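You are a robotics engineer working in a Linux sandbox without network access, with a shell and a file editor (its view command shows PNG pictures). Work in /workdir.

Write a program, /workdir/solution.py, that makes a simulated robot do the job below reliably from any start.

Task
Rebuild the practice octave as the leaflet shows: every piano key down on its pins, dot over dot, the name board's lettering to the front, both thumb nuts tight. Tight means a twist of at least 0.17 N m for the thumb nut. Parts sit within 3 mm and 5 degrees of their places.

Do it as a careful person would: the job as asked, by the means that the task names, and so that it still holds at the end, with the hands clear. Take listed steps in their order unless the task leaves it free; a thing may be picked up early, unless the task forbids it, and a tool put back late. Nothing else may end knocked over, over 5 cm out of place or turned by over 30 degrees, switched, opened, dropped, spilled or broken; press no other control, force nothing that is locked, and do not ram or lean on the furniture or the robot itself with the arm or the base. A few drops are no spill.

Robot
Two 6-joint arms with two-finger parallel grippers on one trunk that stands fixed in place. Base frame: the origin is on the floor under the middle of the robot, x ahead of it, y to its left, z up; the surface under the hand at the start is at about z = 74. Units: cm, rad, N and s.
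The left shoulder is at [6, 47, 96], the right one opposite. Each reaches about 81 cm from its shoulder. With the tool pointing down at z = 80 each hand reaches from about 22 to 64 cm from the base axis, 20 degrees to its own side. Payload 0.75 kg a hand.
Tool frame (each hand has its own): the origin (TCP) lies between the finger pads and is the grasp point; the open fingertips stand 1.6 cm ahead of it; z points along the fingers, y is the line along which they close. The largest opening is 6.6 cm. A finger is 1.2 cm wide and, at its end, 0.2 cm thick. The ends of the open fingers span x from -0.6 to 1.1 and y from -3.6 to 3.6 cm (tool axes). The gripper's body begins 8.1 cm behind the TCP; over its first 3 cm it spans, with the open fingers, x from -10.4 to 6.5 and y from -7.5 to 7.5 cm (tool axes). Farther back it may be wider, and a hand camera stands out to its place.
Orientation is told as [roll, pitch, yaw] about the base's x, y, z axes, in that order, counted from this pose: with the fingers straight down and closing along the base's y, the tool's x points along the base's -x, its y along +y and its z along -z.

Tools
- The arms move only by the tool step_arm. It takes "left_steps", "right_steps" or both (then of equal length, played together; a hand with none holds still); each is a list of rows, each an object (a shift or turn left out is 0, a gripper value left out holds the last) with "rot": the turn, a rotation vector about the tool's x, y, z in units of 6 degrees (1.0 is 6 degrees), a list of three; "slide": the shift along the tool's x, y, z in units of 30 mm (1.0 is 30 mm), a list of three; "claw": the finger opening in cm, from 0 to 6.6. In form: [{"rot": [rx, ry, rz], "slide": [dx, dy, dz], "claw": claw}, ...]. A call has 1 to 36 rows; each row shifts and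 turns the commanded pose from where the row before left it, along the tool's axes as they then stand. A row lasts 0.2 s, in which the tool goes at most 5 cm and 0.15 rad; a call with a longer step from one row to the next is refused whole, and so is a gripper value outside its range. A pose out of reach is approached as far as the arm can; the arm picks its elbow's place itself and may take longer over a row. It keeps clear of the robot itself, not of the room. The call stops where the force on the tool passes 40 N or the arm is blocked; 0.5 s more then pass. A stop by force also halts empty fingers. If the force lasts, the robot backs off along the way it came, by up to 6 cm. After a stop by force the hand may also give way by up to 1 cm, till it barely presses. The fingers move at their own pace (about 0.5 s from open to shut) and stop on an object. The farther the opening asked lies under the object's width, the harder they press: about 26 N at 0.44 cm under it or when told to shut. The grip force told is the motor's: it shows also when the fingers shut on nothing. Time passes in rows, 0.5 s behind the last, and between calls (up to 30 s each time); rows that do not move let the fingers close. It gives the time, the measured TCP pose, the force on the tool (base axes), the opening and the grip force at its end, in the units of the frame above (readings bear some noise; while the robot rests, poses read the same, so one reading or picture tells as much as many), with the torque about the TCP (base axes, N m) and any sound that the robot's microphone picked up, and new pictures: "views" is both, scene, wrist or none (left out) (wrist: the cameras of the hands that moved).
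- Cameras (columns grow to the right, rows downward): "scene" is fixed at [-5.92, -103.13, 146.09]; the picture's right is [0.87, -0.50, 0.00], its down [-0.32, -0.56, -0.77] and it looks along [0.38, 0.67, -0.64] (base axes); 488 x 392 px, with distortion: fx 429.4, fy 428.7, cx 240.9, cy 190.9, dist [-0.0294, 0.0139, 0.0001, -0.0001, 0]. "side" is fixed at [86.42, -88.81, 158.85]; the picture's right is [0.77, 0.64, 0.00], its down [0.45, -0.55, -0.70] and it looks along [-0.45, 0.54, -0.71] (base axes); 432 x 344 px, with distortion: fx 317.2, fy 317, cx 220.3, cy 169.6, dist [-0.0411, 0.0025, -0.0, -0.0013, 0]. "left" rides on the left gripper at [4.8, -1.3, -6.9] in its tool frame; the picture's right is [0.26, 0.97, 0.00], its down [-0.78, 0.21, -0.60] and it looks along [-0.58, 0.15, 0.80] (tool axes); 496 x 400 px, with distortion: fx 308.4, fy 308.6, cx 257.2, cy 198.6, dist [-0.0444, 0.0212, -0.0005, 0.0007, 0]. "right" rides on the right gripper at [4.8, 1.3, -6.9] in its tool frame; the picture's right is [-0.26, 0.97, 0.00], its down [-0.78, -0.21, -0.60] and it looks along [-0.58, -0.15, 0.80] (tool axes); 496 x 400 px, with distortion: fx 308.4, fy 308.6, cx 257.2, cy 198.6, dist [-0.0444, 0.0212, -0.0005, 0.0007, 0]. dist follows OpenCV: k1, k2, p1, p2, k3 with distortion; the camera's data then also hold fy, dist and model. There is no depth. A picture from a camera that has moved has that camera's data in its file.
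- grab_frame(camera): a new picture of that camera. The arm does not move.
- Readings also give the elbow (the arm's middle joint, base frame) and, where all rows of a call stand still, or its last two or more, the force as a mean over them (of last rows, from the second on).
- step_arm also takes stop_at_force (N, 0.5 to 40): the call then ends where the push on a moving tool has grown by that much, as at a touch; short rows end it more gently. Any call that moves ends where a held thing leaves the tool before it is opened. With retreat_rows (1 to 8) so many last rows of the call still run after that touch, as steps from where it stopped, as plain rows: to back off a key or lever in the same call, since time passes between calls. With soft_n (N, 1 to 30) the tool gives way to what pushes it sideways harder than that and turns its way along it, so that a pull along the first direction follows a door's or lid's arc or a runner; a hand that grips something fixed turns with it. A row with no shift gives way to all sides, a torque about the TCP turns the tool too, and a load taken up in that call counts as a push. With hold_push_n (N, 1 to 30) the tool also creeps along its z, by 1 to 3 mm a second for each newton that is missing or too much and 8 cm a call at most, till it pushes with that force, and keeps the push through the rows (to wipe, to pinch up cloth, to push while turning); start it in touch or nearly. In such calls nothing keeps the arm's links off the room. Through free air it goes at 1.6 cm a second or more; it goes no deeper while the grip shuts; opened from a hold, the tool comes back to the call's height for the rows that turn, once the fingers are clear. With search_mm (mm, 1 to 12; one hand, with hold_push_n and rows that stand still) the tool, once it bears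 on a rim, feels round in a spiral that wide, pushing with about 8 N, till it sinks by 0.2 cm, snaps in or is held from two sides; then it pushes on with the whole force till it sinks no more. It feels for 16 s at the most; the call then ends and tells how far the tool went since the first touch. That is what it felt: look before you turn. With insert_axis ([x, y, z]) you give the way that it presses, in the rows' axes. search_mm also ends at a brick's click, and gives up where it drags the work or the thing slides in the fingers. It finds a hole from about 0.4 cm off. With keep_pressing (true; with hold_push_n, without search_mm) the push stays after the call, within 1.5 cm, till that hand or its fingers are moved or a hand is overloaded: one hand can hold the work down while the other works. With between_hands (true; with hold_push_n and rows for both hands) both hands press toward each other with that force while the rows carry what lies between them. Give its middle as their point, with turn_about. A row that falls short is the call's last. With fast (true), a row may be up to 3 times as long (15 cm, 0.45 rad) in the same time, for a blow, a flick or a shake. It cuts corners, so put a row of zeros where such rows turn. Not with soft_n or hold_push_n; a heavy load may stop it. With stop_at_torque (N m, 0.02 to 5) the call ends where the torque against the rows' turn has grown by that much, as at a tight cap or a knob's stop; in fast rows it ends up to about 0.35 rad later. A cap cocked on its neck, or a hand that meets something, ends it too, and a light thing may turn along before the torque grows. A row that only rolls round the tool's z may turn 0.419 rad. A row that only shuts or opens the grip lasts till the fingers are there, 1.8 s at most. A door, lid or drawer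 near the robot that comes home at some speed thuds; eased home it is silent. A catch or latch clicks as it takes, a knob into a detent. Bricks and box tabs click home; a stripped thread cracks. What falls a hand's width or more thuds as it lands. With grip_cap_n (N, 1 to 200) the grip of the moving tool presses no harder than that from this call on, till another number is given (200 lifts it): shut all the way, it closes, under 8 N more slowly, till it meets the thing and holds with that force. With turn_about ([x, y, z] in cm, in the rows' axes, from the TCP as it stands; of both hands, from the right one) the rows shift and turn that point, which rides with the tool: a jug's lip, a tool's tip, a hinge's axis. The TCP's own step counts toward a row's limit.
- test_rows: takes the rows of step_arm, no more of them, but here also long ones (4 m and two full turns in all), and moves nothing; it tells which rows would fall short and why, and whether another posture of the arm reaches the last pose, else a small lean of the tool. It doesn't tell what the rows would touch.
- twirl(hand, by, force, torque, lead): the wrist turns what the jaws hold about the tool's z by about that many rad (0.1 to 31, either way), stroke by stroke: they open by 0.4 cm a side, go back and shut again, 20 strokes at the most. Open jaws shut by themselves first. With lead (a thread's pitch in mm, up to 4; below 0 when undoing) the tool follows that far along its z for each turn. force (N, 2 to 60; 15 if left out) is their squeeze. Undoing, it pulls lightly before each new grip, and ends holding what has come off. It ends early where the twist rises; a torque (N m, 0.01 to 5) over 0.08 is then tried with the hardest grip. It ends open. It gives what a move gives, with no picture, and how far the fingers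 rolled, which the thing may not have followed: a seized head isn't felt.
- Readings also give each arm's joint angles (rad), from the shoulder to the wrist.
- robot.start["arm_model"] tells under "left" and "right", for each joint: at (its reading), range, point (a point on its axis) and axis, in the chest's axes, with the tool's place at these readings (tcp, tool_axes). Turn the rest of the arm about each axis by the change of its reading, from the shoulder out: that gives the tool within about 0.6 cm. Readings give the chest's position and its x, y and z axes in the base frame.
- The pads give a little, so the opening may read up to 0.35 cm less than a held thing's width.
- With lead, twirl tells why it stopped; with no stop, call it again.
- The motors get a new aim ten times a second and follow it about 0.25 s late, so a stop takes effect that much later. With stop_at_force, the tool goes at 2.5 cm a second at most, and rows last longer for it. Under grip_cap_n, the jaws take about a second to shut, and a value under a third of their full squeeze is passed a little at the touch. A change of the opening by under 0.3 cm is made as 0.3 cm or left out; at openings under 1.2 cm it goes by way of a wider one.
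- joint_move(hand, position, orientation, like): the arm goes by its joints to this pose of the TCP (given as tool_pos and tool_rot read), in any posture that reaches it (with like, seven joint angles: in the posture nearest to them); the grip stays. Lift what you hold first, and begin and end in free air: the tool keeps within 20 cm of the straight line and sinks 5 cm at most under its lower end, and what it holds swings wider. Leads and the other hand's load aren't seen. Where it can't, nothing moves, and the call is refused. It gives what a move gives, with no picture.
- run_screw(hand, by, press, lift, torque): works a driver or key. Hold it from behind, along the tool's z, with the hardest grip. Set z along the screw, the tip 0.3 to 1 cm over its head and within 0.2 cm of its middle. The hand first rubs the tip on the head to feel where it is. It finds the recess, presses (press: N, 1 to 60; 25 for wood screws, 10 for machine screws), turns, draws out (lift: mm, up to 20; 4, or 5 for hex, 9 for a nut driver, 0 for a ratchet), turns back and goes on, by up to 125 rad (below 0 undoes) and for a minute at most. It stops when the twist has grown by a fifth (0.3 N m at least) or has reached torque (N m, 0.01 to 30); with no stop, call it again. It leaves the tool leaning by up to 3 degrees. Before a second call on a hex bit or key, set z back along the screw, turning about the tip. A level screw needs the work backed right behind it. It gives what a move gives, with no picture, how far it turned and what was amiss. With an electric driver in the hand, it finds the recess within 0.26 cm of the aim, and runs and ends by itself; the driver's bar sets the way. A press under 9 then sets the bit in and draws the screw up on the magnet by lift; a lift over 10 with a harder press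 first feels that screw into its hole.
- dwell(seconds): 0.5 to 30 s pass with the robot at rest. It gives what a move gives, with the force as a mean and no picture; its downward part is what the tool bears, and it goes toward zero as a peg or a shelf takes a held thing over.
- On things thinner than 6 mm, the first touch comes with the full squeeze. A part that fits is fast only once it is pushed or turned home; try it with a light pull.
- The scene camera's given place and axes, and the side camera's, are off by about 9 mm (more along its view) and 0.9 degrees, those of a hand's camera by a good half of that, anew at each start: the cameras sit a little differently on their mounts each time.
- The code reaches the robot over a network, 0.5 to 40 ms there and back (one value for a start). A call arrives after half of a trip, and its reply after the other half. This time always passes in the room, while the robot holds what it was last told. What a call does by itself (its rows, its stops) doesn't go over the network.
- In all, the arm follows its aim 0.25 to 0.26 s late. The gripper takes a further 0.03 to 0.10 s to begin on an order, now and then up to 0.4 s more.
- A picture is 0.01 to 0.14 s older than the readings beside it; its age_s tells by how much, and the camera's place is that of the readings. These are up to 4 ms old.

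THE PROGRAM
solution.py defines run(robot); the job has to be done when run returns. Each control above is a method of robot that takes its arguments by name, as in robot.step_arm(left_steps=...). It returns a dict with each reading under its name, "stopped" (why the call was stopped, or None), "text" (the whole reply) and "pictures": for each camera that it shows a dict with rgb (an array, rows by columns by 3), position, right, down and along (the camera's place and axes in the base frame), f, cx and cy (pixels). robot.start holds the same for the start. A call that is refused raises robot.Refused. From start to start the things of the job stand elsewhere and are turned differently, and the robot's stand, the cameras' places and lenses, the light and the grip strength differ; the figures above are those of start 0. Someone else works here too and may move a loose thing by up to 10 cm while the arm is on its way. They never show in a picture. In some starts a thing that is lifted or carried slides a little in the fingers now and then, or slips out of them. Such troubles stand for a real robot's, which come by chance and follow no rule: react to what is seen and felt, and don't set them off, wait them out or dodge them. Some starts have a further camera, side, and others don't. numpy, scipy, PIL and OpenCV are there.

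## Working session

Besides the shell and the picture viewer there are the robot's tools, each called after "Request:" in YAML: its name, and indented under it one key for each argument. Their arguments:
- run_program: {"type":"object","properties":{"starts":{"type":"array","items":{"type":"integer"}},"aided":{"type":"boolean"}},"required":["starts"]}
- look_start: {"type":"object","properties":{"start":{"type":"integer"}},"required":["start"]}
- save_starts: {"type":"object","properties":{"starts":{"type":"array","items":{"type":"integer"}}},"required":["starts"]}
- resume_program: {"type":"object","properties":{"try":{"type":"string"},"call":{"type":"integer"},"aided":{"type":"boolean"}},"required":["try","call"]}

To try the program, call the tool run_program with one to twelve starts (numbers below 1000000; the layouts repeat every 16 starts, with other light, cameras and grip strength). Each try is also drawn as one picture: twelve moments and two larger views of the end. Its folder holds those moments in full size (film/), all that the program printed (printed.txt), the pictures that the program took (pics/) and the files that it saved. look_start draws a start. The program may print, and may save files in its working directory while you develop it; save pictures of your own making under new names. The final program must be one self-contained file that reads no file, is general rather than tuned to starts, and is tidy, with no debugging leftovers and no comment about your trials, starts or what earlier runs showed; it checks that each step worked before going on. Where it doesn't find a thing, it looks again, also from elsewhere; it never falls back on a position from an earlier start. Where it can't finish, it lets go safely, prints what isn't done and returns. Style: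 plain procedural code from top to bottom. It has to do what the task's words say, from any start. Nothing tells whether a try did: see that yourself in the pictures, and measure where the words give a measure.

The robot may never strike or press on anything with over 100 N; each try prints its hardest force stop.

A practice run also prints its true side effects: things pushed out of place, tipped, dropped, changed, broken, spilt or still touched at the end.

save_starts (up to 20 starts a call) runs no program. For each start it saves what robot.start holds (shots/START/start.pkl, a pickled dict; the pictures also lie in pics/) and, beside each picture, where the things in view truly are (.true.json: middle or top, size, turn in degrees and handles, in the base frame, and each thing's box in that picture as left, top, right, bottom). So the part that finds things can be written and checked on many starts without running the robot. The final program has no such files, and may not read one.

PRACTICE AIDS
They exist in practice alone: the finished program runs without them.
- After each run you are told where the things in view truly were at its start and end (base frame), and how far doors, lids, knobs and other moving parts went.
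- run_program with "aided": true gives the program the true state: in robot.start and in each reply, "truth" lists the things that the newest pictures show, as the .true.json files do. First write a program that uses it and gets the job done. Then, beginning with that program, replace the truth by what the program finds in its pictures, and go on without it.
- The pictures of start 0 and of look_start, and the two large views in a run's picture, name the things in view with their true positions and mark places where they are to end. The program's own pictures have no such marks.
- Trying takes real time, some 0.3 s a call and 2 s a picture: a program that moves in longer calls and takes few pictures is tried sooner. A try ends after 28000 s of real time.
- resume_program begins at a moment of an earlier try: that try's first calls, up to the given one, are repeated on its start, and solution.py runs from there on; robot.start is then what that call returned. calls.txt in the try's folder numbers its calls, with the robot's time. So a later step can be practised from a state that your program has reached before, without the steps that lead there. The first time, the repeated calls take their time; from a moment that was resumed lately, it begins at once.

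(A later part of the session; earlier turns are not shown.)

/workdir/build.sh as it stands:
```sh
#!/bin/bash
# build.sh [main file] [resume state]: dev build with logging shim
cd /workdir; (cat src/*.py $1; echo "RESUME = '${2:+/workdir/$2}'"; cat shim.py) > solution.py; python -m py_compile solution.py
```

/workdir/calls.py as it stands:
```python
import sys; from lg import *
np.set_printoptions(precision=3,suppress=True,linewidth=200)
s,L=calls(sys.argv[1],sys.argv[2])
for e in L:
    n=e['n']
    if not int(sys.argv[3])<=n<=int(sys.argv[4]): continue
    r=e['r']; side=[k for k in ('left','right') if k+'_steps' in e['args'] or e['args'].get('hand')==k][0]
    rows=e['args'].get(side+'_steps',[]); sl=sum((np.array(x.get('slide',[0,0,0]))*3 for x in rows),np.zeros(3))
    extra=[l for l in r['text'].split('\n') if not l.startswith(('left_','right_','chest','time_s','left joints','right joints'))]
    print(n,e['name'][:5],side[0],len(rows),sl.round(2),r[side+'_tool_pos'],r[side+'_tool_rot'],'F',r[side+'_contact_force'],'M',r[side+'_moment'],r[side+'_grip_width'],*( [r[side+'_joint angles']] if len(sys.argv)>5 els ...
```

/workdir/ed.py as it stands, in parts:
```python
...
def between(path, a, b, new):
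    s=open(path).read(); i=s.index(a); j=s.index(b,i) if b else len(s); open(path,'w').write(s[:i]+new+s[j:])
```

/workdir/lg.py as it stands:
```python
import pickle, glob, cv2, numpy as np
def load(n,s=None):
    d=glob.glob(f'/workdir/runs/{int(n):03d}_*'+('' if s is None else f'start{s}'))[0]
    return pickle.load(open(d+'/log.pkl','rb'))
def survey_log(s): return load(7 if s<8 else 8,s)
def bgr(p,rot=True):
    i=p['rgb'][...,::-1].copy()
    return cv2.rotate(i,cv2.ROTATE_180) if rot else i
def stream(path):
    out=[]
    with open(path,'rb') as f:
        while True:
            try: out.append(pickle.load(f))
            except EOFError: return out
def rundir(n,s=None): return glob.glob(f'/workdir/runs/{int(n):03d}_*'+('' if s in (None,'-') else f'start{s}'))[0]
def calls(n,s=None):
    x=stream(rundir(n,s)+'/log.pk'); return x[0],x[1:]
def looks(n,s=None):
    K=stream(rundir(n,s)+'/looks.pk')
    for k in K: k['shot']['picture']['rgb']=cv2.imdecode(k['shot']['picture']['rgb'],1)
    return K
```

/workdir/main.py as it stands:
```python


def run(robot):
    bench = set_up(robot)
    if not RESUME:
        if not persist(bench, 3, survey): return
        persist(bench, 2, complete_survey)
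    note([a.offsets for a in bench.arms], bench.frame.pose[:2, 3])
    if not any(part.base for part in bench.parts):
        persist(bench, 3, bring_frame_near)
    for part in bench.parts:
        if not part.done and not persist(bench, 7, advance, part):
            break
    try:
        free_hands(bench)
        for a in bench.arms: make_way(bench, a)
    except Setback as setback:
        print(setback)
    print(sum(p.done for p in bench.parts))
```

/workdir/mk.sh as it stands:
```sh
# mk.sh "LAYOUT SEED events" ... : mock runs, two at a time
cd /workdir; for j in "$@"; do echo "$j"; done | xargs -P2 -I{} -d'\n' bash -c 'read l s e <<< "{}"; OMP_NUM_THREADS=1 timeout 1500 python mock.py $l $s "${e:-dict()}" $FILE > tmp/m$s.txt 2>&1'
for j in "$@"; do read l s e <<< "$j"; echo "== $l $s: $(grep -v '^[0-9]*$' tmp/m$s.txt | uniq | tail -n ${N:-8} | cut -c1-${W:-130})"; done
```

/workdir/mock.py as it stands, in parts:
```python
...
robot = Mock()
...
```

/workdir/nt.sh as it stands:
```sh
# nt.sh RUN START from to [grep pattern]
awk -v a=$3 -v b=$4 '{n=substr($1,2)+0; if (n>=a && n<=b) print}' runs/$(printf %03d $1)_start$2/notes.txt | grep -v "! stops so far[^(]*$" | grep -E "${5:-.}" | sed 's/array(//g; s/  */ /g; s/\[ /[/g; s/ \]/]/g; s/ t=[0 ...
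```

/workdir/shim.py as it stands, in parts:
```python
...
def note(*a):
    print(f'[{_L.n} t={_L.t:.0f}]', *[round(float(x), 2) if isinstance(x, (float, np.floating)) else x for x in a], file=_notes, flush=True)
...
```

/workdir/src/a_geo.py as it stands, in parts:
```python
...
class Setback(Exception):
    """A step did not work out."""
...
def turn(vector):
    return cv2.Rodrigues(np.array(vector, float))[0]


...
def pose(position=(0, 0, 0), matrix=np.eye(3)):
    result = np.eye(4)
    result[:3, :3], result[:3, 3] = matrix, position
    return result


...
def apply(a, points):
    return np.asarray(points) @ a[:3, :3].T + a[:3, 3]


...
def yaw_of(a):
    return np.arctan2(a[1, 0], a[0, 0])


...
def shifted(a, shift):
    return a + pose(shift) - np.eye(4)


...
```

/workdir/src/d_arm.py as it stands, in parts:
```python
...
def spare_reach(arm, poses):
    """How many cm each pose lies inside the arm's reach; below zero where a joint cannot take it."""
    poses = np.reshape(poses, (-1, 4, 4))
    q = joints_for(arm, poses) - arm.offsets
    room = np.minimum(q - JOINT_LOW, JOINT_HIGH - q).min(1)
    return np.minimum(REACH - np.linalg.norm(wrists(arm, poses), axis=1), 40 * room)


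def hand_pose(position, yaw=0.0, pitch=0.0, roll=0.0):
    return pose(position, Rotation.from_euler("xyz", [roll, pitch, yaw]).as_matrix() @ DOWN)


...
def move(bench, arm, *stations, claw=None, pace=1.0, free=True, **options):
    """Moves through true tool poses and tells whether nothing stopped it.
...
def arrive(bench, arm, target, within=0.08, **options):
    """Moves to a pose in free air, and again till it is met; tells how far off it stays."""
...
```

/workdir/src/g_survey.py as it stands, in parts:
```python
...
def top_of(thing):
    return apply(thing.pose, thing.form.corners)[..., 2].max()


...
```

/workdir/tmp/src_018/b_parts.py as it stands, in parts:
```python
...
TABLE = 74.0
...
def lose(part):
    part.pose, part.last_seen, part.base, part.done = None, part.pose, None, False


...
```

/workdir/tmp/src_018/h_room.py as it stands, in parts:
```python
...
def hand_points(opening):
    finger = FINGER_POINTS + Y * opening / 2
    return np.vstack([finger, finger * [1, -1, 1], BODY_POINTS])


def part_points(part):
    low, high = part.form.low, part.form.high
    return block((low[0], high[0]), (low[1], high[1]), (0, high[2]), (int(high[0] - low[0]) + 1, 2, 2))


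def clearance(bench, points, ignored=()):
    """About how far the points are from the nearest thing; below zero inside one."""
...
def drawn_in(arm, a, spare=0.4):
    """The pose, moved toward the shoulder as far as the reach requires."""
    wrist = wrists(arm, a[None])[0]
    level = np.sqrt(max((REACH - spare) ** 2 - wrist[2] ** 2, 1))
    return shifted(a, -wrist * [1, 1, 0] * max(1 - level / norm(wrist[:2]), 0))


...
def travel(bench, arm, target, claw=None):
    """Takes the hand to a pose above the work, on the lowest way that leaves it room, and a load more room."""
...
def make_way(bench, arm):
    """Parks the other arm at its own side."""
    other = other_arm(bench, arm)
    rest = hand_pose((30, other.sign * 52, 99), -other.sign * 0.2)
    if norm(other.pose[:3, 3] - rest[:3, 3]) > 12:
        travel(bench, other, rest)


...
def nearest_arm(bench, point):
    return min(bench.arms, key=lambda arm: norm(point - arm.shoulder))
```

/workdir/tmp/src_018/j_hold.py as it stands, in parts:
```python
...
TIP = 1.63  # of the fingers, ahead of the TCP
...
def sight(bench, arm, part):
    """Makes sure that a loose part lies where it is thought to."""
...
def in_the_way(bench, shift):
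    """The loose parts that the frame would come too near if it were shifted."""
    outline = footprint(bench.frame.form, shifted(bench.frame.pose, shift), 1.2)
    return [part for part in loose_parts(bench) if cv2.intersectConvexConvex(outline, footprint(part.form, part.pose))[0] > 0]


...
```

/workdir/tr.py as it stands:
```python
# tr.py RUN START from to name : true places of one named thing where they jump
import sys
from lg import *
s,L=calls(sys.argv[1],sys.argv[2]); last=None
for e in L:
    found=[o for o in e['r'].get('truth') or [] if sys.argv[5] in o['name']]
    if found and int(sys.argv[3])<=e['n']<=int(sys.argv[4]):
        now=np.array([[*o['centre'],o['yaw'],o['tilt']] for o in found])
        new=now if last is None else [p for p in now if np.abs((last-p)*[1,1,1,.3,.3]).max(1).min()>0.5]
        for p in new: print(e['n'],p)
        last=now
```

```bash
cd /workdir; python - < tmp/e3.py && ./build.sh main.py && bash mk.sh "0 2" "13 3" "12 5" "15 6"
```

```text
== 0 2: mock: placed 20 nuts [np.float64(0.0), np.float64(0.0)] calls 709 real 162
== 13 3:    <mock 539> joint limit right [ 0.124  0.961  1.251 -0.578  0.15   0.681]
   <mock 539> joint limit right [ 0.126  0.941  1.295 -0.678  0.132  0.783]
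   <mock 539> joint limit right [ 0.128  0.922  1.337 -0.8    0.116  0.908]
   <mock 539> joint limit right [ 0.129  0.904  1.378 -0.951  0.103  1.061]
   <mock 539> joint limit right [ 0.127  0.927  1.371 -0.949  0.105  1.058]
   <mock 540> joint limit right [ 0.122  0.969  1.322 -0.793  0.121  0.899]
   <mock 540> joint limit right [ 0.125  0.892  1.344 -0.684  0.137  0.789]
mock: placed 20 nuts [np.float64(0.0), np.float64(0.0)] calls 764 real 166
== 12 5: mock: placed 20 nuts [np.float64(0.0), np.float64(0.0)] calls 676 real 164
== 15 6: mock: placed 20 nuts [np.float64(0.0), np.float64(0.0)] calls 694 real 155
```

```bash
cd /workdir; grep -c limit tmp/m3.txt; grep -v limit tmp/m3.txt; W=150 ./nt.sh 900 3 525 545; cat tmp/m2.txt tmp/m5.txt tmp/m6.txt | grep -v placed
```

```text
9
20
mock: placed 20 nuts [np.float64(0.0), np.float64(0.0)] calls 764 real 166
[525] helper 0.79 0.7 97.0 0.74 977.0 [0.005 0.001 0.001 0. 0.001 -0.] [0.015 0.012 -0.004 -0. 0.001 0.001]
[525] hover [0.001 -0.006 2.959 -0.001 -0. -0.001] 0.0
[526] down [0.009 0. 1.958 0.001 -0. 0.001] [0. 0. 0.]
[527] down [0.019 0.011 0.207 0.001 -0.001 0.] [0. 0. 0.]
[528] inspect 0.77 0.0 82.0 0.74 1239.0 [0. -0.001 -0.003 -0. -0.001 0.] [0.006 -0.016 -0.05 -0. -0.003 -0.001]
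[529] helper 0.78 0.61 72.0 0.73 897.0 [-0.001 -0.001 0.011 0. 0.001 -0.] [0.011 0.013 -0.005 -0. 0.001 0.001]
[529] threaded [0.013 0.016 0.214 0.001 -0.002 -0.] [0. 0. 0.]
[534] checked 0.82 0.69 111.0 [0.018 0.015 -0.004 0. -0.001 -0.] [-0.006 -0.002] [27.678 -3.386 74. 0. -0. -0.011] [0.005 0.003 -0.001 0. 0. 0.001]
[534] checkpoint
[534] draw near rail right 0.8 6 [1.969] 0.3
[536] sight rail right 0.86 0.0 127.0 [0.002 -0. -0. 0. -0. -0.001] [0.001 0.004 -0.001 0. -0. -0.]
[540] checkpoint
20
20
20
```

```bash
cd /workdir; cat > tmp/e4.py <<'EOF'
from ed import *
p='src/j_hold.py'
between(p,'def draw_near(','def in_the_way(','''def hook_pose(arm, behind, away):
    """The tool's pose with the fingertips behind a flat part's far face, leaning no more than the reach requires."""
    for lean in np.arange(0.1, 0.9, 0.1):
        tips = np.r_[behind[:2], TABLE + 0.6] + away * (1.0 + 1.8 * lean)
        hook = hand_pose(tips, np.arctan2(away[1], away[0]), -lean) @ pose((-0.3, 0, -TIP))
        if spare_reach(arm, [hook, shifted(hook, Z * 2.5)]).min() > 0.3:
            break
    return hook


def draw_near(bench, part):
    """Hooks the open fingers behind a flat part that lies too far off, and draws it toward the robot."""
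    arm, middle = nearest_arm(bench, part.pose[:3, 3]), apply(part.pose, (part.form.low + part.form.high) / 2)
    away = turn(Z * yaw_of(part.pose)) @ Y
    away *= np.sign(away @ (middle - arm.shoulder))
    behind = middle + away * part.width / 2
    hook = hook_pose(arm, behind, away)
    hand = apply(hook, hand_points(6.6))
    moving = np.vstack([apply(part.pose, part_points(part)), hand])
    pull = next((pull for pull in range(1, 13) if clearance(bench, moving - away * (pull + 1.8), [part]) < 0.6), 13)
    note("draw near", part.name, arm.side, pull, spare_reach(arm, hook), clearance(bench, hand))
    if top_of(part) > TABLE + 1.6 or pull < 2 or spare_reach(arm, hook)[0] < 0 or clearance(bench, hand, [part]) < 0.2:
        raise Setback(f"the hands cannot get at the {part.name}")
    make_way(bench, arm)
    travel(bench, arm, drawn_in(arm, shifted(hook, Z * 5 - away * 3)), claw=6.6)
    sight(bench, arm, part)
    arrive(bench, arm, shifted(hook, Z * 2.5), 0.3)
    arrive(bench, arm, hook, 0.2, pace=0.3)
    end = hook_pose(arm, behind - away * (pull + 0.8), away)
    move(bench, arm, end, pace=0.2, free=False)
    move(bench, arm, drawn_in(arm, shifted(end, away * 0.7), 0.1), drawn_in(arm, shifted(end, Z * 4 + away * 0.7)), pace=0.4)
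    part.pose = shifted(part.pose, -away * pull)
    lose(part)


''')
EOF
python - < tmp/e4.py && ./build.sh main.py && bash mk.sh "13 3 dict(fitted=17,shift=(-3,2,0))" "1 4 dict(fitted=17,shift=(-2,-1,0))"
```

```text
== 13 3: mock: placed 20 nuts [np.float64(0.0), np.float64(0.0)] calls 268 real 43
== 1 4: mock: placed 20 nuts [np.float64(0.0), np.float64(0.0)] calls 244 real 41
```

Request:
run_program:
  starts: [32,33,34,35,36,37,38,39]
  aided: true

```text
start 32: the program ran to its end; ended at 642 s after 316 calls; force stops 0; side effects: none; picture: runs/019_start32/film.png
truly, at the start (base frame, cm): red dot piano key middle [34.3, -47.0, 74.9], turned -85.0 degrees; orange dot piano key middle [37.2, 6.7, 74.9], turned -91.0 degrees; yellow dot piano key middle [32.8, -57.8, 74.9], turned -92.0 degrees; green dot piano key middle [33.0, -7.0, 74.9], turned -89.0 degrees; teal dot piano key middle [33.5, 16.4, 74.9], turned -92.0 degrees; blue dot piano key middle [33.9, -71.8, 74.9], turned -61.0 degrees; purple dot piano key middle [29.0, 0.6, 74.9], turned -91.0 degrees; pink dot piano key middle [34.5, -52.1, 74.9], turned -90.0 degrees; black piano key middle [36.6, 11.0, 75.5], turned -90.0 degrees; black piano key middle [34.3, -3.2, 75.5], turned -90.0 degrees; black piano key middle [34.1, -39.8, 75.5], turned -89.0 degrees; black piano key middle [36.0, -62.2, 75.5], turned -90.0 degrees; black piano key middle [34.1, 22.9, 75.5], turned -80.0 degrees; cheek block middle [54.9, -34.6, 76.2], turned 14.0 degrees; cheek block middle [62.0, -51.5, 76.2], turned 170.0 degrees; front strip middle [58.0, -2.3, 75.1], turned -88.0 degrees
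truly, at the end (base frame, cm): red dot piano key middle [36.1, -16.8, 77.7], turned -90.0 degrees; orange dot piano key middle [36.1, -19.1, 78.3], turned -92.0 degrees; yellow dot piano key middle [32.8, -57.8, 74.9], turned -92.0 degrees; green dot piano key middle [33.0, -7.0, 74.9], turned -89.0 degrees; teal dot piano key middle [33.5, 16.4, 74.9], turned -92.0 degrees; blue dot piano key middle [33.9, -71.8, 74.9], turned -61.0 degrees; purple dot piano key middle [29.0, 0.6, 74.9], turned -91.0 degrees; pink dot piano key middle [34.5, -52.1, 74.9], turned -90.0 degrees; black piano key middle [36.6, 11.0, 75.5], turned -90.0 degrees; black piano key middle [34.3, -3.2, 75.5], turned -90.0 degrees; black piano key middle [34.1, -39.8, 75.5], turned -89.0 degrees; black piano key middle [36.0, -62.2, 75.5], turned -90.0 degrees; black piano key middle [34.1, 22.9, 75.5], turned -80.0 degrees; cheek block middle [54.9, -34.6, 76.2], turned 14.0 degrees; cheek block middle [62.0, -51.5, 76.2], turned 170.0 degrees; front strip middle [58.0, -2.3, 75.1], turned -88.0 degrees
Setback: the orange key is not in its place.
Setback: the orange key is not in sight.
Setback: the orange key is not in sight.
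Setback: the orange key is not in sight.
Setback: the orange key is not in sight.
Setback: the orange key is not in sight.
1

start 33: the program ran to its end; ended at 978 s after 515 calls; force stops 0; side effects: none; picture: runs/019_start33/film.png
truly, at the start (base frame, cm): red dot piano key middle [34.9, -36.5, 74.9], turned -86.0 degrees; orange dot piano key middle [37.0, 16.3, 74.9], turned -90.0 degrees; yellow dot piano key middle [38.2, -47.7, 74.9], turned -82.0 degrees; green dot piano key middle [40.9, -0.1, 74.9], turned -91.0 degrees; teal dot piano key middle [35.6, 28.2, 74.9], turned -90.0 degrees; blue dot piano key middle [42.1, -61.2, 74.9], turned -91.0 degrees; purple dot piano key middle [36.6, 11.8, 74.9], turned -87.0 degrees; pink dot piano key middle [38.1, -41.7, 74.9], turned -92.0 degrees; black piano key middle [37.5, 23.3, 75.5], turned -83.0 degrees; black piano key middle [38.6, 6.0, 75.5], turned -89.0 degrees; black piano key middle [41.9, -31.7, 75.5], turned -89.0 degrees; black piano key middle [44.7, -54.6, 75.5], turned 89.0 degrees; black piano key middle [36.4, 33.2, 75.5], turned -84.0 degrees; cheek block middle [67.6, 6.4, 76.2], turned 163.0 degrees; cheek block middle [58.3, -28.8, 76.2], turned 161.0 degrees; front strip middle [56.0, 17.0, 75.1], turned -91.0 degrees
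truly, at the end (base frame, cm): red dot piano key middle [37.9, -7.9, 77.8], turned -91.0 degrees; orange dot piano key middle [37.8, -10.2, 77.8], turned -91.0 degrees; yellow dot piano key middle [37.9, -12.6, 77.8], turned -90.0 degrees; green dot piano key middle [37.9, -15.0, 77.8], turned -91.0 degrees; teal dot piano key middle [37.9, -17.3, 77.8], turned -90.0 degrees; blue dot piano key middle [37.7, -19.6, 77.8], turned -91.0 degrees; purple dot piano key middle [37.8, -22.0, 77.8], turned -91.0 degrees; pink dot piano key middle [38.1, -29.4, 75.1], turned 0.0 degrees; black piano key middle [37.5, 23.3, 75.5], turned -83.0 degrees; black piano key middle [38.6, 6.0, 75.5], turned -89.0 degrees; black piano key middle [41.9, -31.7, 75.5], turned -88.0 degrees; black piano key middle [44.7, -54.6, 75.5], turned 89.0 degrees; black piano key middle [36.4, 33.2, 75.5], turned -84.0 degrees; cheek block middle [67.6, 6.4, 76.2], turned 163.0 degrees; cheek block middle [58.3, -28.8, 76.2], turned 161.0 degrees; front strip middle [56.0, 17.0, 75.1], turned -91.0 degrees
Setback: the purple key is not where it was.
Setback: the pink key slipped out of the hand.
Setback: the pink key is not in sight.
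Setback: the pink key is not in sight.
Setback: the pink key is not in sight.
Setback: the pink key is not in sight.
Setback: the pink key is not in sight.
Setback: the pink key is not in sight.
7

start 34: the program ran to its end; ended at 1718 s after 846 calls; force stops 0; side effects: none; picture: runs/019_start34/film.png
truly, at the start (base frame, cm): red dot piano key middle [34.1, -37.5, 74.9], turned -93.0 degrees; orange dot piano key middle [36.7, 17.9, 74.9], turned -93.0 degrees; yellow dot piano key middle [43.2, -46.2, 74.9], turned -89.0 degrees; green dot piano key middle [38.0, 1.5, 74.9], turned -84.0 degrees; teal dot piano key middle [39.2, 26.7, 74.9], turned -87.0 degrees; blue dot piano key middle [38.0, -57.5, 74.9], turned -90.0 degrees; purple dot piano key middle [37.4, 11.8, 74.9], turned -91.0 degrees; pink dot piano key middle [35.9, -42.0, 74.9], turned -91.0 degrees; black piano key middle [37.3, 21.9, 75.5], turned -90.0 degrees; black piano key middle [39.4, 6.8, 75.5], turned -90.0 degrees; black piano key middle [36.5, -33.3, 75.5], turned -90.0 degrees; black piano key middle [32.3, -51.0, 75.5], turned -90.0 degrees; black piano key middle [32.9, 34.9, 75.5], turned -94.0 degrees; cheek block middle [61.7, -20.7, 76.2], turned -158.0 degrees; cheek block middle [60.3, -4.4, 76.2], turned 35.0 degrees; front strip middle [68.1, 25.9, 75.1], turned 69.0 degrees
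truly, at the end (base frame, cm): red dot piano key middle [37.5, -8.1, 77.8], turned -91.0 degrees; orange dot piano key middle [37.2, -10.5, 77.8], turned -91.0 degrees; yellow dot piano key middle [37.3, -12.8, 77.8], turned -91.0 degrees; green dot piano key middle [37.3, -15.2, 77.8], turned -91.0 degrees; teal dot piano key middle [37.3, -17.5, 77.8], turned -91.0 degrees; blue dot piano key middle [37.1, -19.9, 77.8], turned -91.0 degrees; purple dot piano key middle [37.1, -22.2, 77.8], turned -91.0 degrees; pink dot piano key middle [37.1, -24.5, 77.8], turned -91.0 degrees; black piano key middle [39.7, -11.9, 78.4], turned -91.0 degrees; black piano key middle [39.5, -16.0, 78.4], turned -91.0 degrees; black piano key middle [39.5, -18.7, 78.4], turned -91.0 degrees; black piano key middle [39.4, -21.5, 78.4], turned -92.0 degrees; black piano key middle [39.6, -9.1, 78.4], turned -91.0 degrees; cheek block middle [29.9, -27.0, 77.9], turned -91.0 degrees; front strip middle [23.4, -16.0, 76.8], turned -91.0 degrees; name board middle [37.4, -16.4, 80.6], turned -91.0 degrees
Setback: the teal key is not where it was.
Setback: the pink key slipped out of the hand.
20

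start 35: the program ran to its end; ended at 1189 s after 639 calls; force stops 0; side effects: octave board is still touched; picture: runs/019_start35/film.png
truly, at the start (base frame, cm): red dot piano key middle [37.3, -35.9, 74.9], turned -86.0 degrees; orange dot piano key middle [41.6, 16.7, 74.9], turned -90.0 degrees; yellow dot piano key middle [40.7, -46.2, 74.9], turned -85.0 degrees; green dot piano key middle [41.1, 1.2, 74.9], turned -91.0 degrees; teal dot piano key middle [43.6, 27.3, 74.9], turned -96.0 degrees; blue dot piano key middle [46.2, -57.6, 74.9], turned -92.0 degrees; purple dot piano key middle [35.4, 11.7, 74.9], turned -94.0 degrees; pink dot piano key middle [35.1, -40.7, 74.9], turned -90.0 degrees; black piano key middle [39.3, 22.3, 75.5], turned -88.0 degrees; black piano key middle [45.2, 5.9, 75.5], turned -94.0 degrees; black piano key middle [39.0, -30.6, 75.5], turned -95.0 degrees; black piano key middle [38.0, -51.8, 75.5], turned -95.0 degrees; black piano key middle [44.1, 36.0, 75.5], turned -79.0 degrees; cheek block middle [61.6, -8.2, 76.2], turned 85.0 degrees; cheek block middle [61.5, -24.7, 76.2], turned 78.0 degrees; front strip middle [68.3, 20.4, 75.1], turned -64.0 degrees
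truly, at the end (base frame, cm): red dot piano key middle [38.2, -8.5, 77.8], turned -90.0 degrees; orange dot piano key middle [38.2, -10.9, 77.8], turned -91.0 degrees; yellow dot piano key middle [38.2, -13.2, 77.8], turned -91.0 degrees; green dot piano key middle [38.2, -15.5, 77.8], turned -91.0 degrees; teal dot piano key middle [38.2, -17.9, 77.8], turned -91.0 degrees; blue dot piano key middle [38.0, -20.2, 77.8], turned -91.0 degrees; purple dot piano key middle [38.0, -22.6, 77.8], turned -91.0 degrees; pink dot piano key middle [38.1, -24.9, 77.8], turned -91.0 degrees; black piano key middle [40.6, -12.3, 78.4], turned -90.0 degrees; black piano key middle [40.5, -16.4, 78.4], turned -91.0 degrees; black piano key middle [40.4, -19.1, 78.4], turned -91.0 degrees; black piano key middle [40.5, -21.8, 78.4], turned -91.0 degrees; black piano key middle [40.5, -9.5, 78.4], turned -91.0 degrees; cheek block middle [31.2, -5.9, 77.9], turned -91.0 degrees; cheek block middle [30.9, -27.4, 77.9], turned -91.0 degrees; front strip middle [23.9, -16.5, 77.4], turned 88.0 degrees
Setback: the orange key is not where it was.
Setback: the green key has slid in the hand.
Setback: the name board has slid in the hand.
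Setback: there is no free way for the hand.
Setback: there is no free way for the hand.
Setback: there is no free way for the hand.
Setback: there is no free way for the hand.
Setback: there is no free way for the hand.
there is no free way for the hand
16

start 36: the program ran to its end; ended at 1503 s after 733 calls; force stops 0; side effects: none; picture: runs/019_start36/film.png
truly, at the start (base frame, cm): red dot piano key middle [36.6, -25.3, 74.9], turned -90.0 degrees; orange dot piano key middle [39.3, 27.3, 74.9], turned -89.0 degrees; yellow dot piano key middle [40.0, -36.8, 74.9], turned -93.0 degrees; green dot piano key middle [34.8, 12.0, 74.9], turned -94.0 degrees; teal dot piano key middle [38.4, 38.0, 74.9], turned -91.0 degrees; blue dot piano key middle [37.6, -49.1, 74.9], turned -80.0 degrees; purple dot piano key middle [33.8, 21.0, 74.9], turned -87.0 degrees; pink dot piano key middle [34.8, -30.8, 74.9], turned -92.0 degrees; black piano key middle [38.5, 33.2, 75.5], turned -97.0 degrees; black piano key middle [39.4, 16.8, 75.5], turned -90.0 degrees; black piano key middle [33.4, -20.9, 75.5], turned -88.0 degrees; black piano key middle [31.4, -42.6, 75.5], turned -92.0 degrees; black piano key middle [38.8, 45.7, 75.5], turned 98.0 degrees; cheek block middle [61.8, -14.8, 76.2], turned -4.0 degrees; front strip middle [58.3, 22.7, 75.1], turned -93.0 degrees; name board middle [69.4, 23.9, 75.7], turned -107.0 degrees
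truly, at the end (base frame, cm): red dot piano key middle [37.8, 4.3, 77.8], turned -89.0 degrees; orange dot piano key middle [37.7, 2.0, 77.8], turned -89.0 degrees; yellow dot piano key middle [37.7, -0.4, 77.8], turned -89.0 degrees; green dot piano key middle [37.9, -2.7, 77.8], turned -89.0 degrees; teal dot piano key middle [37.9, -5.1, 77.8], turned -89.0 degrees; blue dot piano key middle [37.8, -7.4, 77.8], turned -89.0 degrees; purple dot piano key middle [37.8, -9.8, 77.8], turned -89.0 degrees; pink dot piano key middle [37.9, -12.2, 77.8], turned -90.0 degrees; black piano key middle [40.2, 0.6, 78.4], turned -90.0 degrees; black piano key middle [40.1, -3.6, 78.4], turned -89.0 degrees; black piano key middle [40.3, -6.3, 78.4], turned -90.0 degrees; black piano key middle [40.1, -8.9, 78.4], turned -89.0 degrees; black piano key middle [40.1, 3.4, 78.4], turned -90.0 degrees; cheek block middle [30.7, 6.8, 77.9], turned -90.0 degrees; cheek block middle [30.9, -14.8, 77.9], turned -90.0 degrees; front strip middle [23.9, -4.0, 76.8], turned 90.0 degrees
Setback: the black key slipped out of the hand.
Setback: the name board has slid in the hand.
Setback: the name board has slid in the hand.
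Setback: the name board is not where it was.
Setback: the name board has slid in the hand.
Setback: the name board has slid in the hand.
Setback: the name board is not where it was.
16

start 37: the program ran to its end; ended at 1237 s after 675 calls; force stops 0; side effects: octave board is still touched; picture: runs/019_start37/film.png
truly, at the start (base frame, cm): red dot piano key middle [38.8, -35.6, 74.9], turned -88.0 degrees; orange dot piano key middle [39.6, 15.7, 74.9], turned -90.0 degrees; yellow dot piano key middle [37.4, -46.0, 74.9], turned -88.0 degrees; green dot piano key middle [39.4, 2.4, 74.9], turned -86.0 degrees; teal dot piano key middle [35.9, 27.5, 74.9], turned -96.0 degrees; blue dot piano key middle [34.8, -55.8, 74.9], turned -89.0 degrees; purple dot piano key middle [38.0, 11.8, 74.9], turned -90.0 degrees; pink dot piano key middle [37.5, -40.7, 74.9], turned -90.0 degrees; black piano key middle [38.4, 21.4, 75.5], turned -84.0 degrees; black piano key middle [41.0, 6.7, 75.5], turned -89.0 degrees; black piano key middle [47.8, -30.2, 75.5], turned -87.0 degrees; black piano key middle [39.4, -51.4, 75.5], turned -87.0 degrees; black piano key middle [46.6, 35.0, 75.5], turned -83.0 degrees; cheek block middle [62.6, -6.4, 76.2], turned -150.0 degrees; cheek block middle [63.6, -21.1, 76.2], turned 48.0 degrees; front strip middle [55.6, 17.3, 75.1], turned -86.0 degrees
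truly, at the end (base frame, cm): red dot piano key middle [36.6, -7.9, 77.8], turned -90.0 degrees; orange dot piano key middle [36.7, -10.3, 77.8], turned -90.0 degrees; yellow dot piano key middle [36.7, -12.6, 77.8], turned -90.0 degrees; green dot piano key middle [36.7, -15.0, 77.8], turned -91.0 degrees; teal dot piano key middle [36.7, -17.4, 77.8], turned -91.0 degrees; blue dot piano key middle [36.6, -19.7, 77.8], turned -91.0 degrees; purple dot piano key middle [36.5, -22.0, 77.8], turned -91.0 degrees; pink dot piano key middle [36.5, -24.4, 77.8], turned -91.0 degrees; black piano key middle [39.0, -11.7, 78.4], turned -90.0 degrees; black piano key middle [39.0, -15.8, 78.4], turned -91.0 degrees; black piano key middle [38.9, -18.5, 78.4], turned -90.0 degrees; black piano key middle [38.9, -21.2, 78.4], turned -91.0 degrees; black piano key middle [39.0, -8.9, 78.4], turned -91.0 degrees; cheek block middle [29.7, -5.4, 77.9], turned -90.0 degrees; cheek block middle [29.4, -26.8, 77.9], turned -91.0 degrees; front strip middle [22.8, -15.9, 76.8], turned -91.0 degrees
Setback: the pink key is not where it was.
Setback: the black key slipped out of the hand.
Setback: there is no free way for the hand.
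Setback: the hand met something.
Setback: the hand met something.
Setback: the hand met something.
Setback: the hand met something.
Setback: the hand met something.
Setback: the hand met something.
Setback: the hand met something.
the hand met something
16

start 38: the program ran to its end; ended at 1603 s after 784 calls; force stops 0; side effects: none; picture: runs/019_start38/film.png
truly, at the start (base frame, cm): red dot piano key middle [34.6, -36.8, 74.9], turned -96.0 degrees; orange dot piano key middle [37.4, 18.1, 74.9], turned -89.0 degrees; yellow dot piano key middle [37.2, -48.2, 74.9], turned -91.0 degrees; green dot piano key middle [36.5, 0.9, 74.9], turned -91.0 degrees; teal dot piano key middle [38.0, 27.5, 74.9], turned -90.0 degrees; blue dot piano key middle [39.5, -57.3, 74.9], turned -94.0 degrees; purple dot piano key middle [41.1, 11.0, 74.9], turned -88.0 degrees; pink dot piano key middle [35.8, -42.3, 74.9], turned -91.0 degrees; black piano key middle [38.7, 23.0, 75.5], turned -91.0 degrees; black piano key middle [39.2, 5.7, 75.5], turned -83.0 degrees; black piano key middle [44.6, -30.0, 75.5], turned -89.0 degrees; black piano key middle [39.5, -52.0, 75.5], turned -91.0 degrees; black piano key middle [50.8, 32.6, 75.5], turned -96.0 degrees; cheek block middle [62.0, -9.3, 76.2], turned 22.0 degrees; cheek block middle [67.5, -51.8, 76.2], turned -80.0 degrees; front strip middle [32.8, 39.3, 75.1], turned 179.0 degrees
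truly, at the end (base frame, cm): red dot piano key middle [37.7, -8.2, 77.8], turned -92.0 degrees; orange dot piano key middle [37.6, -10.6, 77.8], turned -92.0 degrees; yellow dot piano key middle [37.6, -12.9, 77.8], turned -92.0 degrees; green dot piano key middle [37.6, -15.3, 77.8], turned -92.0 degrees; teal dot piano key middle [37.4, -17.6, 77.8], turned -92.0 degrees; blue dot piano key middle [37.2, -20.0, 77.8], turned -92.0 degrees; purple dot piano key middle [37.2, -22.3, 77.8], turned -92.0 degrees; pink dot piano key middle [37.2, -24.7, 77.8], turned -92.0 degrees; black piano key middle [39.9, -12.1, 78.4], turned -92.0 degrees; black piano key middle [39.7, -16.2, 78.4], turned -92.0 degrees; black piano key middle [39.7, -18.9, 78.4], turned -92.0 degrees; black piano key middle [39.5, -21.5, 78.4], turned -92.0 degrees; black piano key middle [40.0, -9.2, 78.4], turned -92.0 degrees; cheek block middle [30.8, -5.5, 77.9], turned -92.0 degrees; cheek block middle [30.0, -26.9, 77.9], turned -92.0 degrees; front strip middle [23.6, -16.0, 76.8], turned -92.0 degrees
Setback: there is no free way for the hand.
20

start 39: the program ran to its end; ended at 1664 s after 794 calls; force stops 0; side effects: none; picture: runs/019_start39/film.png
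truly, at the start (base frame, cm): red dot piano key middle [38.0, -36.5, 74.9], turned -90.0 degrees; orange dot piano key middle [35.1, 17.9, 74.9], turned -92.0 degrees; yellow dot piano key middle [39.3, -47.9, 74.9], turned -87.0 degrees; green dot piano key middle [34.2, 2.8, 74.9], turned -91.0 degrees; teal dot piano key middle [37.9, 26.4, 74.9], turned -90.0 degrees; blue dot piano key middle [37.8, -61.7, 74.9], turned -102.0 degrees; purple dot piano key middle [34.7, 11.7, 74.9], turned -95.0 degrees; pink dot piano key middle [38.3, -41.1, 74.9], turned -88.0 degrees; black piano key middle [39.4, 22.2, 75.5], turned -90.0 degrees; black piano key middle [39.4, 6.8, 75.5], turned -90.0 degrees; black piano key middle [37.3, -30.9, 75.5], turned -89.0 degrees; black piano key middle [41.6, -53.6, 75.5], turned -91.0 degrees; black piano key middle [31.7, 36.2, 75.5], turned -86.0 degrees; cheek block middle [61.1, -3.9, 76.2], turned 135.0 degrees; cheek block middle [67.6, -30.5, 76.2], turned 0.0 degrees; front strip middle [55.0, 17.1, 75.1], turned -92.0 degrees
truly, at the end (base frame, cm): red dot piano key middle [37.1, -8.0, 77.8], turned -91.0 degrees; orange dot piano key middle [37.1, -10.4, 77.8], turned -91.0 degrees; yellow dot piano key middle [37.1, -12.7, 77.8], turned -91.0 degrees; green dot piano key middle [37.1, -15.1, 77.8], turned -91.0 degrees; teal dot piano key middle [37.1, -17.4, 77.8], turned -91.0 degrees; blue dot piano key middle [37.0, -19.8, 77.8], turned -91.0 degrees; purple dot piano key middle [36.8, -22.1, 77.8], turned -91.0 degrees; pink dot piano key middle [36.9, -24.5, 77.8], turned -91.0 degrees; black piano key middle [39.4, -11.8, 78.4], turned -91.0 degrees; black piano key middle [39.4, -15.9, 78.4],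 turned -91.0 degrees; black piano key middle [39.3, -18.6, 78.4], turned -91.0 degrees; black piano key middle [39.2, -21.3, 78.4], turned -91.0 degrees; black piano key middle [39.5, -9.0, 78.4], turned -90.0 degrees; cheek block middle [30.2, -5.4, 77.9], turned -91.0 degrees; cheek block middle [29.8, -26.9, 77.9], turned -91.0 degrees; front strip middle [23.2, -16.0, 76.8], turned 89.0 degrees
Setback: the front strip has slid in the hand.
20
```

View /workdir/runs/019_start34/film.png

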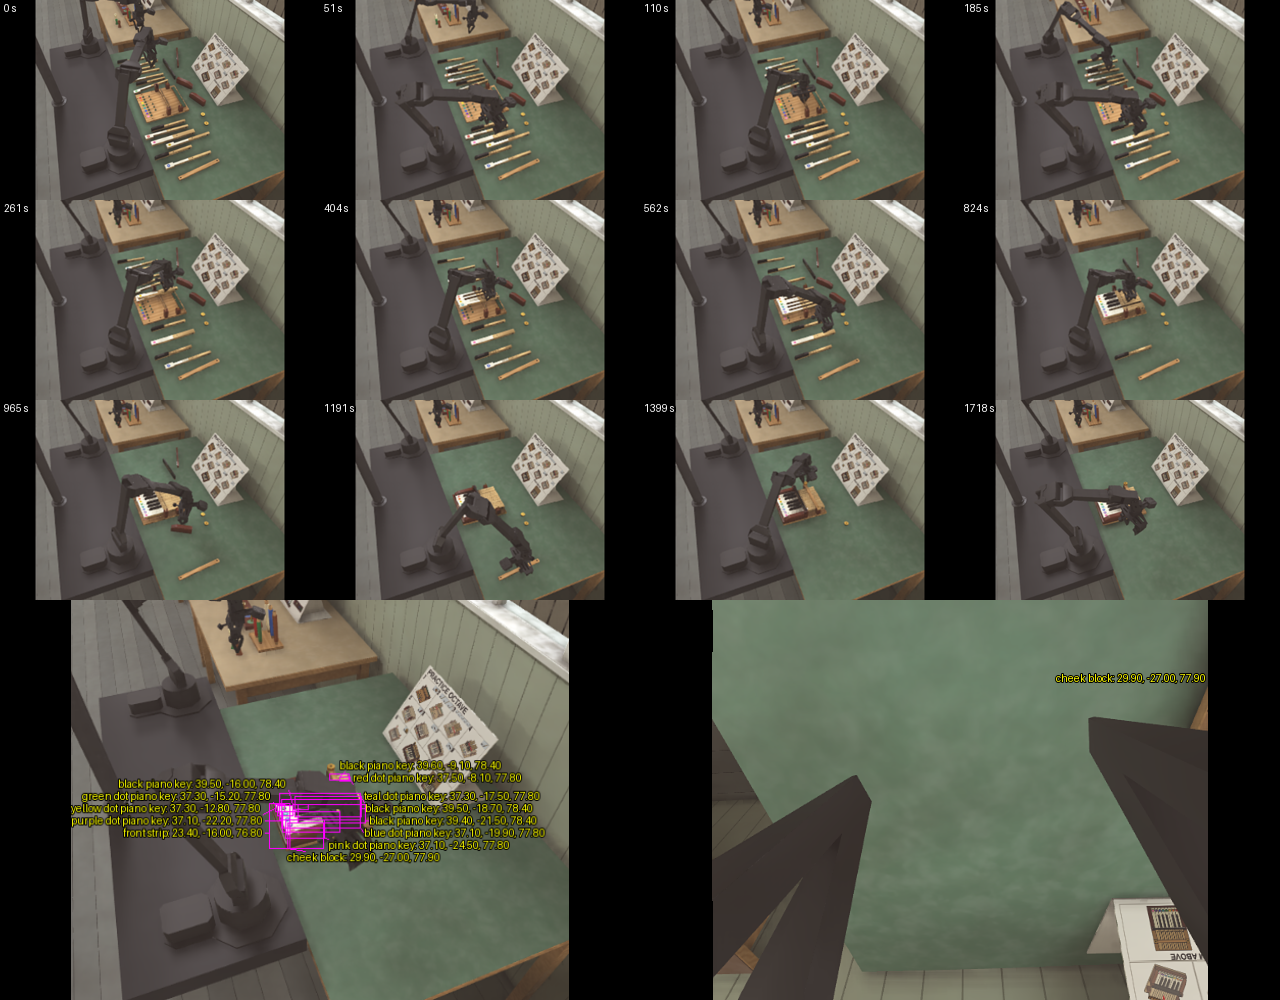

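```bash
cd /workdir; for s in 32 33 34 35 36 37 38 39; do echo "-- $s"; W=110 ./nt.sh 19 $s 0 2000 "SETBACK|slip|  ! " | grep -v "not in sight\|torque\|no free\|met some" | head -7; done
```

```text
-- 32
[136] SETBACK the orange key is not in its place
-- 33
[233] SETBACK the purple key is not where it was
[298] ! stopped in row 8 (right hand): the held thing left the tool; the commanded pose is now the measured on
[298] SETBACK the pink key slipped out of the hand
-- 34
[167] SETBACK the teal key is not where it was
[287] ! stopped in row 5 (right hand): the held thing left the tool; the commanded pose is now the measured on
[287] SETBACK the pink key slipped out of the hand
-- 35
[83] SETBACK the orange key is not where it was
[166] slip [0.418 -0.054 0.886 0.007 0.021 0.001]
[166] SETBACK the green key has slid in the hand
[638] slip [-0.162 -0.057 0.021 -0.007 -0.15 -0.004]
[638] SETBACK the name board has slid in the hand
-- 36
[357] ! stopped in row 5 (right hand): the held thing left the tool; the commanded pose is now the measured on
[357] SETBACK the black key slipped out of the hand
[585] slip [0.059 0.016 -0.242 0.003 0.204 0.]
[585] SETBACK the name board has slid in the hand
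[625] slip [-1.194 0.009 -0.543 0. 0.123 0.004]
[625] SETBACK the name board has slid in the hand
[638] SETBACK the name board is not where it was
-- 37
[280] SETBACK the pink key is not where it was
[418] ! stopped in row 5 (right hand): the held thing left the tool; the commanded pose is now the measured on
[418] SETBACK the black key slipped out of the hand
-- 38
-- 39
[522] slip [-0.449 -0.071 0.008 -0.02 -0.153 0.027]
[522] SETBACK the front strip has slid in the hand
```

```bash
cd /workdir; for x in "33 296 298" "34 285 287" "36 355 357" "37 416 418"; do set -- $x; python calls.py 19 $1 $2 $3 | cut -c1-125; done; python tr.py 19 33 290 320 pink; python tr.py 19 34 280 310 pink; python tr.py 19 36 352 380 black | tail -n +6; python tr.py 19 37 412 440 black | tail -n +6
```

```text
296 step_ r 6 [-0.08  0.47 -5.09] [42.87, -41.69, 81.38] [0.054, 0.003, -0.092] F [-2.1, -0.7, -2.2] M [-0.06, -0.06, 0.02] 2
297 step_ r 1 [0. 0. 0.] [42.88, -41.68, 81.39] [0.054, 0.003, -0.092] F [-0.2, 0.5, -3.0] M [-0.06, -0.09, 0.04] 2.16
298 step_ r 11 [ 1.69 17.91 -2.71] [42.31, -24.23, 86.74] [0.052, 0.023, -0.051] F [-1.2, -0.4, -0.2] M [-0.01, 0.01, 0.01] 0
285 step_ r 5 [ 0.   -0.09  1.96] [40.59, -42.19, 76.42] [0.024, -0.005, -0.075] F [-4.9, -0.4, -1.4] M [0.06, -0.24, -0.02] 
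286 step_ r 1 [0. 0. 0.] [40.58, -42.25, 76.46] [0.021, -0.007, -0.077] F [-0.6, -0.3, 0.5] M [0.01, 0.13, -0.01] 2.17
287 step_ r 6 [-0.06  0.16 -5.06] [40.81, -42.14, 81.58] [0.026, -0.01, -0.072] F [2.1, 0.1, 0.4] M [0.01, 0.13, -0.02] 0.0 s
355 step_ r 5 [0.05 0.02 1.96] [35.84, -20.59, 76.38] [0.004, -0.016, 0.019] F [-2.1, -2.3, 0.1] M [-0.06, 0.07, -0.03] 2.86
356 step_ r 1 [0. 0. 0.] [35.85, -20.56, 76.39] [0.007, -0.014, 0.021] F [-1.7, -2.1, -0.6] M [0.02, -0.07, 0.02] 1.13
357 step_ r 6 [-0.19  0.08 -5.04] [35.92, -20.46, 81.35] [0.005, -0.014, 0.023] F [-2.1, -1.9, -0.5] M [0.11, -0.15, 0.04] 0.
416 step_ r 4 [ 0.04 -0.09 -0.24] [36.6, 2.9, 76.68] [0.016, 0.038, -3.135] F [-3.9, -7.6, -1.2] M [0.14, -0.14, 0.02] 2.79
417 step_ r 1 [0. 0. 0.] [36.62, 2.88, 76.71] [0.018, 0.04, -3.133] F [-5.0, -9.0, -0.2] M [0.21, -0.07, 0.01] 1.12
418 step_ r 6 [ 0.27  0.04 -5.19] [36.71, 3.09, 81.74] [0.018, 0.042, -3.135] F [-7.8, -13.6, -2.2] M [0.23, -0.1, 0.04] 0.0 
290 [ 38.1 -41.7  74.9 -92.    0. ]
296 [ 38.  -41.5  79.8 -92.    0. ]
298 [ 38.1 -29.4  75.1   0.   90. ]
280 [ 35.9 -42.   74.9 -91.    0. ]
305 [ 36.2 -42.2  79.9 -91.    0. ]
307 [ 37.3 -24.6  83.1 -91.    0. ]
310 [ 37.2 -24.   81.3 -91.    0. ]
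375 [ 33.5 -20.6  80.3 -89.    0. ]
377 [ 40.   -6.5  83.  -89.    0. ]
379 [ 40.2  -6.2  81.9 -89.    0. ]
417 [38.9  2.9 75.5 90.   3. ]
418 [38.9  3.  75.5 90.   0. ]
```

```bash
cd /workdir; W=175 ./nt.sh 19 32 112 136; python lk.py 19 32 "[121,124,126,132]" 0.8 4
```

```text
[112] down [0.048 -0.047 1.306 -0.002 -0.002 -0.003] [-1.2, -1.2, -2.0]
[113] inspect 0.55 0.47 76.0 0.4 345.0 [-0.019 0.004 0.011 0.003 0.009 0.001] [0.061 -0.215 -0.056 -0.001 0.004 0.]
[113] threaded [0.021 -0.06 1.307 0.002 0.003 -0.] [-1.3, -1.2, -1.7]
[117] checked 0.62 0.58 277.0 [-0.034 0.022 0.52 0.013 0.033 -0.017] [0.956 0.085] [23.359 -25.065 74. -0. 0. 0.003] [0.192 -0.003 -0.192 0.003 0.003 0.007]
[122] pressed [0.236 0.281 0.152 0.013 -0.014 -0.001] [-1.2, -0.9, 14.1]
[125] checked 0.6 0.56 291.0 [-0.008 0.047 0.542 0.013 0.035 -0.024] [1. 0.084] [23.352 -25.085 74. -0. 0. 0.002] [0.165 0.003 -0.196 0.003 0.003 0.007]
[129] pressed [0.231 0.16 0.158 0.013 -0.012 -0.002] [-3.4, -5.1, 12.4]
[132] checked 0.59 0.57 270.0 [0.05 0.069 0.539 0.011 0.035 -0.033] [1.001 0.078] [23.362 -25.083 74. -0. 0. 0.002] [0.16 0.033 -0.2 0.004 0.003 0.006]
[134] checked 0.66 0.58 354.0 [-0.015 0.051 0.55 0.025 0.032 -0.03] [0.968 0.131] [23.265 -25.033 74. -0. 0. 0.002] [-0.063 -0.122 -0.234 0.004 0.004 0.003]
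[136] checked 0.46 0.44 295.0 [-0.041 0.065 0.643 0.01 0.041 -0.034] [1.181 0.105] [23.267 -25.091 74. -0. 0. 0.005] [0.102 -0.043 -0.154 0. 0.002 0.003]
[136] SETBACK the orange key is not in its place
[136] checkpoint
```

View /workdir/tmp/a.png

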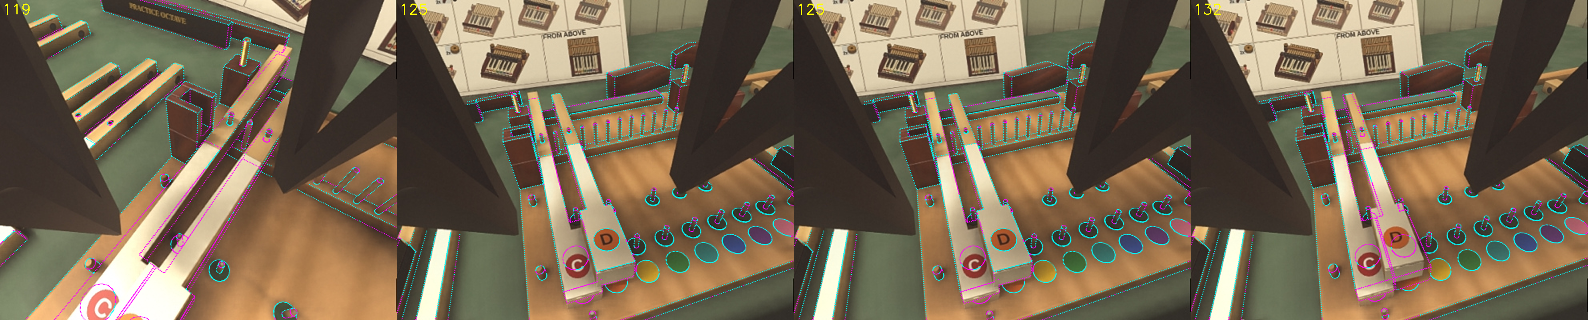

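```bash
cd /workdir; W=150 ./nt.sh 19 32 104 112 | tail -5; python lk.py 19 32 "[109,113]" 1.3 2; echo; W=165 ./nt.sh 19 35 622 640 | cut -c1-150
```

```text
[108] inspect 0.49 0.44 73.0 0.47 263.0 [-0.029 -0.005 0.004 0.003 0.017 0.004] [0.076 -0.143 -0.026 0.003 0.001 0.001]
[110] inspect 0.5 0.45 75.0 0.48 230.0 [-0.016 -0.005 -0.008 0.002 0.012 0.002] [0.093 -0.16 -0.04 0.003 0.002 0.001]
[110] hover [0.056 0.048 3.277 0.003 0.007 -0.001] -1.2
[111] down [0.035 -0.032 2.304 -0.003 -0.001 -0.001] [-2.4, -1.9, -1.9]
[112] down [0.048 -0.047 1.306 -0.002 -0.002 -0.003] [-1.2, -1.2, -2.0]

[624] gripped 0.9 [0.131 0.096 0.207 0.004 -0.005 0.002]
[626] inspect 0.46 0.0 83.0 0.36 99.0 [-0. -0.016 -0.011 0.004 -0.002 0.001] [-0.056 -0.048 0.022 0.001 -0.001 0.]
[629] inspect 0.48 0.0 83.0 0.53 1235.0 [-0. -0.008 -0.071 0.001 -0.004 0.] [-0.111 0.009 0.064 -0.001 0.007 0.003]
[630] helper 0.49 0.39 89.0 0.54 1066.0 [0.166 -0.016 0.145 0.001 -0.003 -0.] [0.265 0.007 -0.106 -0.002 -0.006 0.003]
[633] inspect 0.48 0.0 82.0 0.59 981.0 [0. 0.013 -0.121 -0. -0.001 0.] [-0.055 -0.009 0.055 -0. 0.006 0.003]
[634] helper 0.52 0.41 84.0 0.56 1101.0 [0.042 0.004 0.137 0. -0.001 0.] [0.275 0.05 -0.084 0.001 -0.006 0.002]
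[634] hover [0.039 0.06 2.973 0.003 -0.004 -0.001] -1.8
[635] down [0.004 -0.047 2.056 0.001 0. -0.001] [-4.9, -5.7, -0.4]
[636] down [0.129 -0.107 1.076 0.003 -0.006 0.] [-8.1, -8.1, 14.6]
[637] GUESSES 25 0.26 0.33
[637] inspect 0.37 0.0 82.0 0.57 890.0 [0.418 0.005 -0.046 0.001 -0.143 0.003] [0.039 0.041 0.093 0.002 -0.001 0.]
[638] helper 0.5 0.48 80.0 0.56 1024.0 [-0.039 -0.012 0.15 0. 0.007 -0.001] [0.273 0.035 -0.12 0. -0.007 0.003]
[638] slip [-0.162 -0.057 0.021 -0.007 -0.15 -0.004]
[638] SETBACK the name board has slid in the hand
[638] checkpoint
[639] SETBACK there is no free way for the hand
[639] checkpoint
[639] SETBACK there is no free way for the hand
[639] checkpoint
[639] SETBACK there is no free way for the hand
[639] checkpoint
[639] SETBACK there is no free way for the hand
[639] checkpoint
[639] SETBACK there is no free way for the hand
[639] cpu 165.61
```

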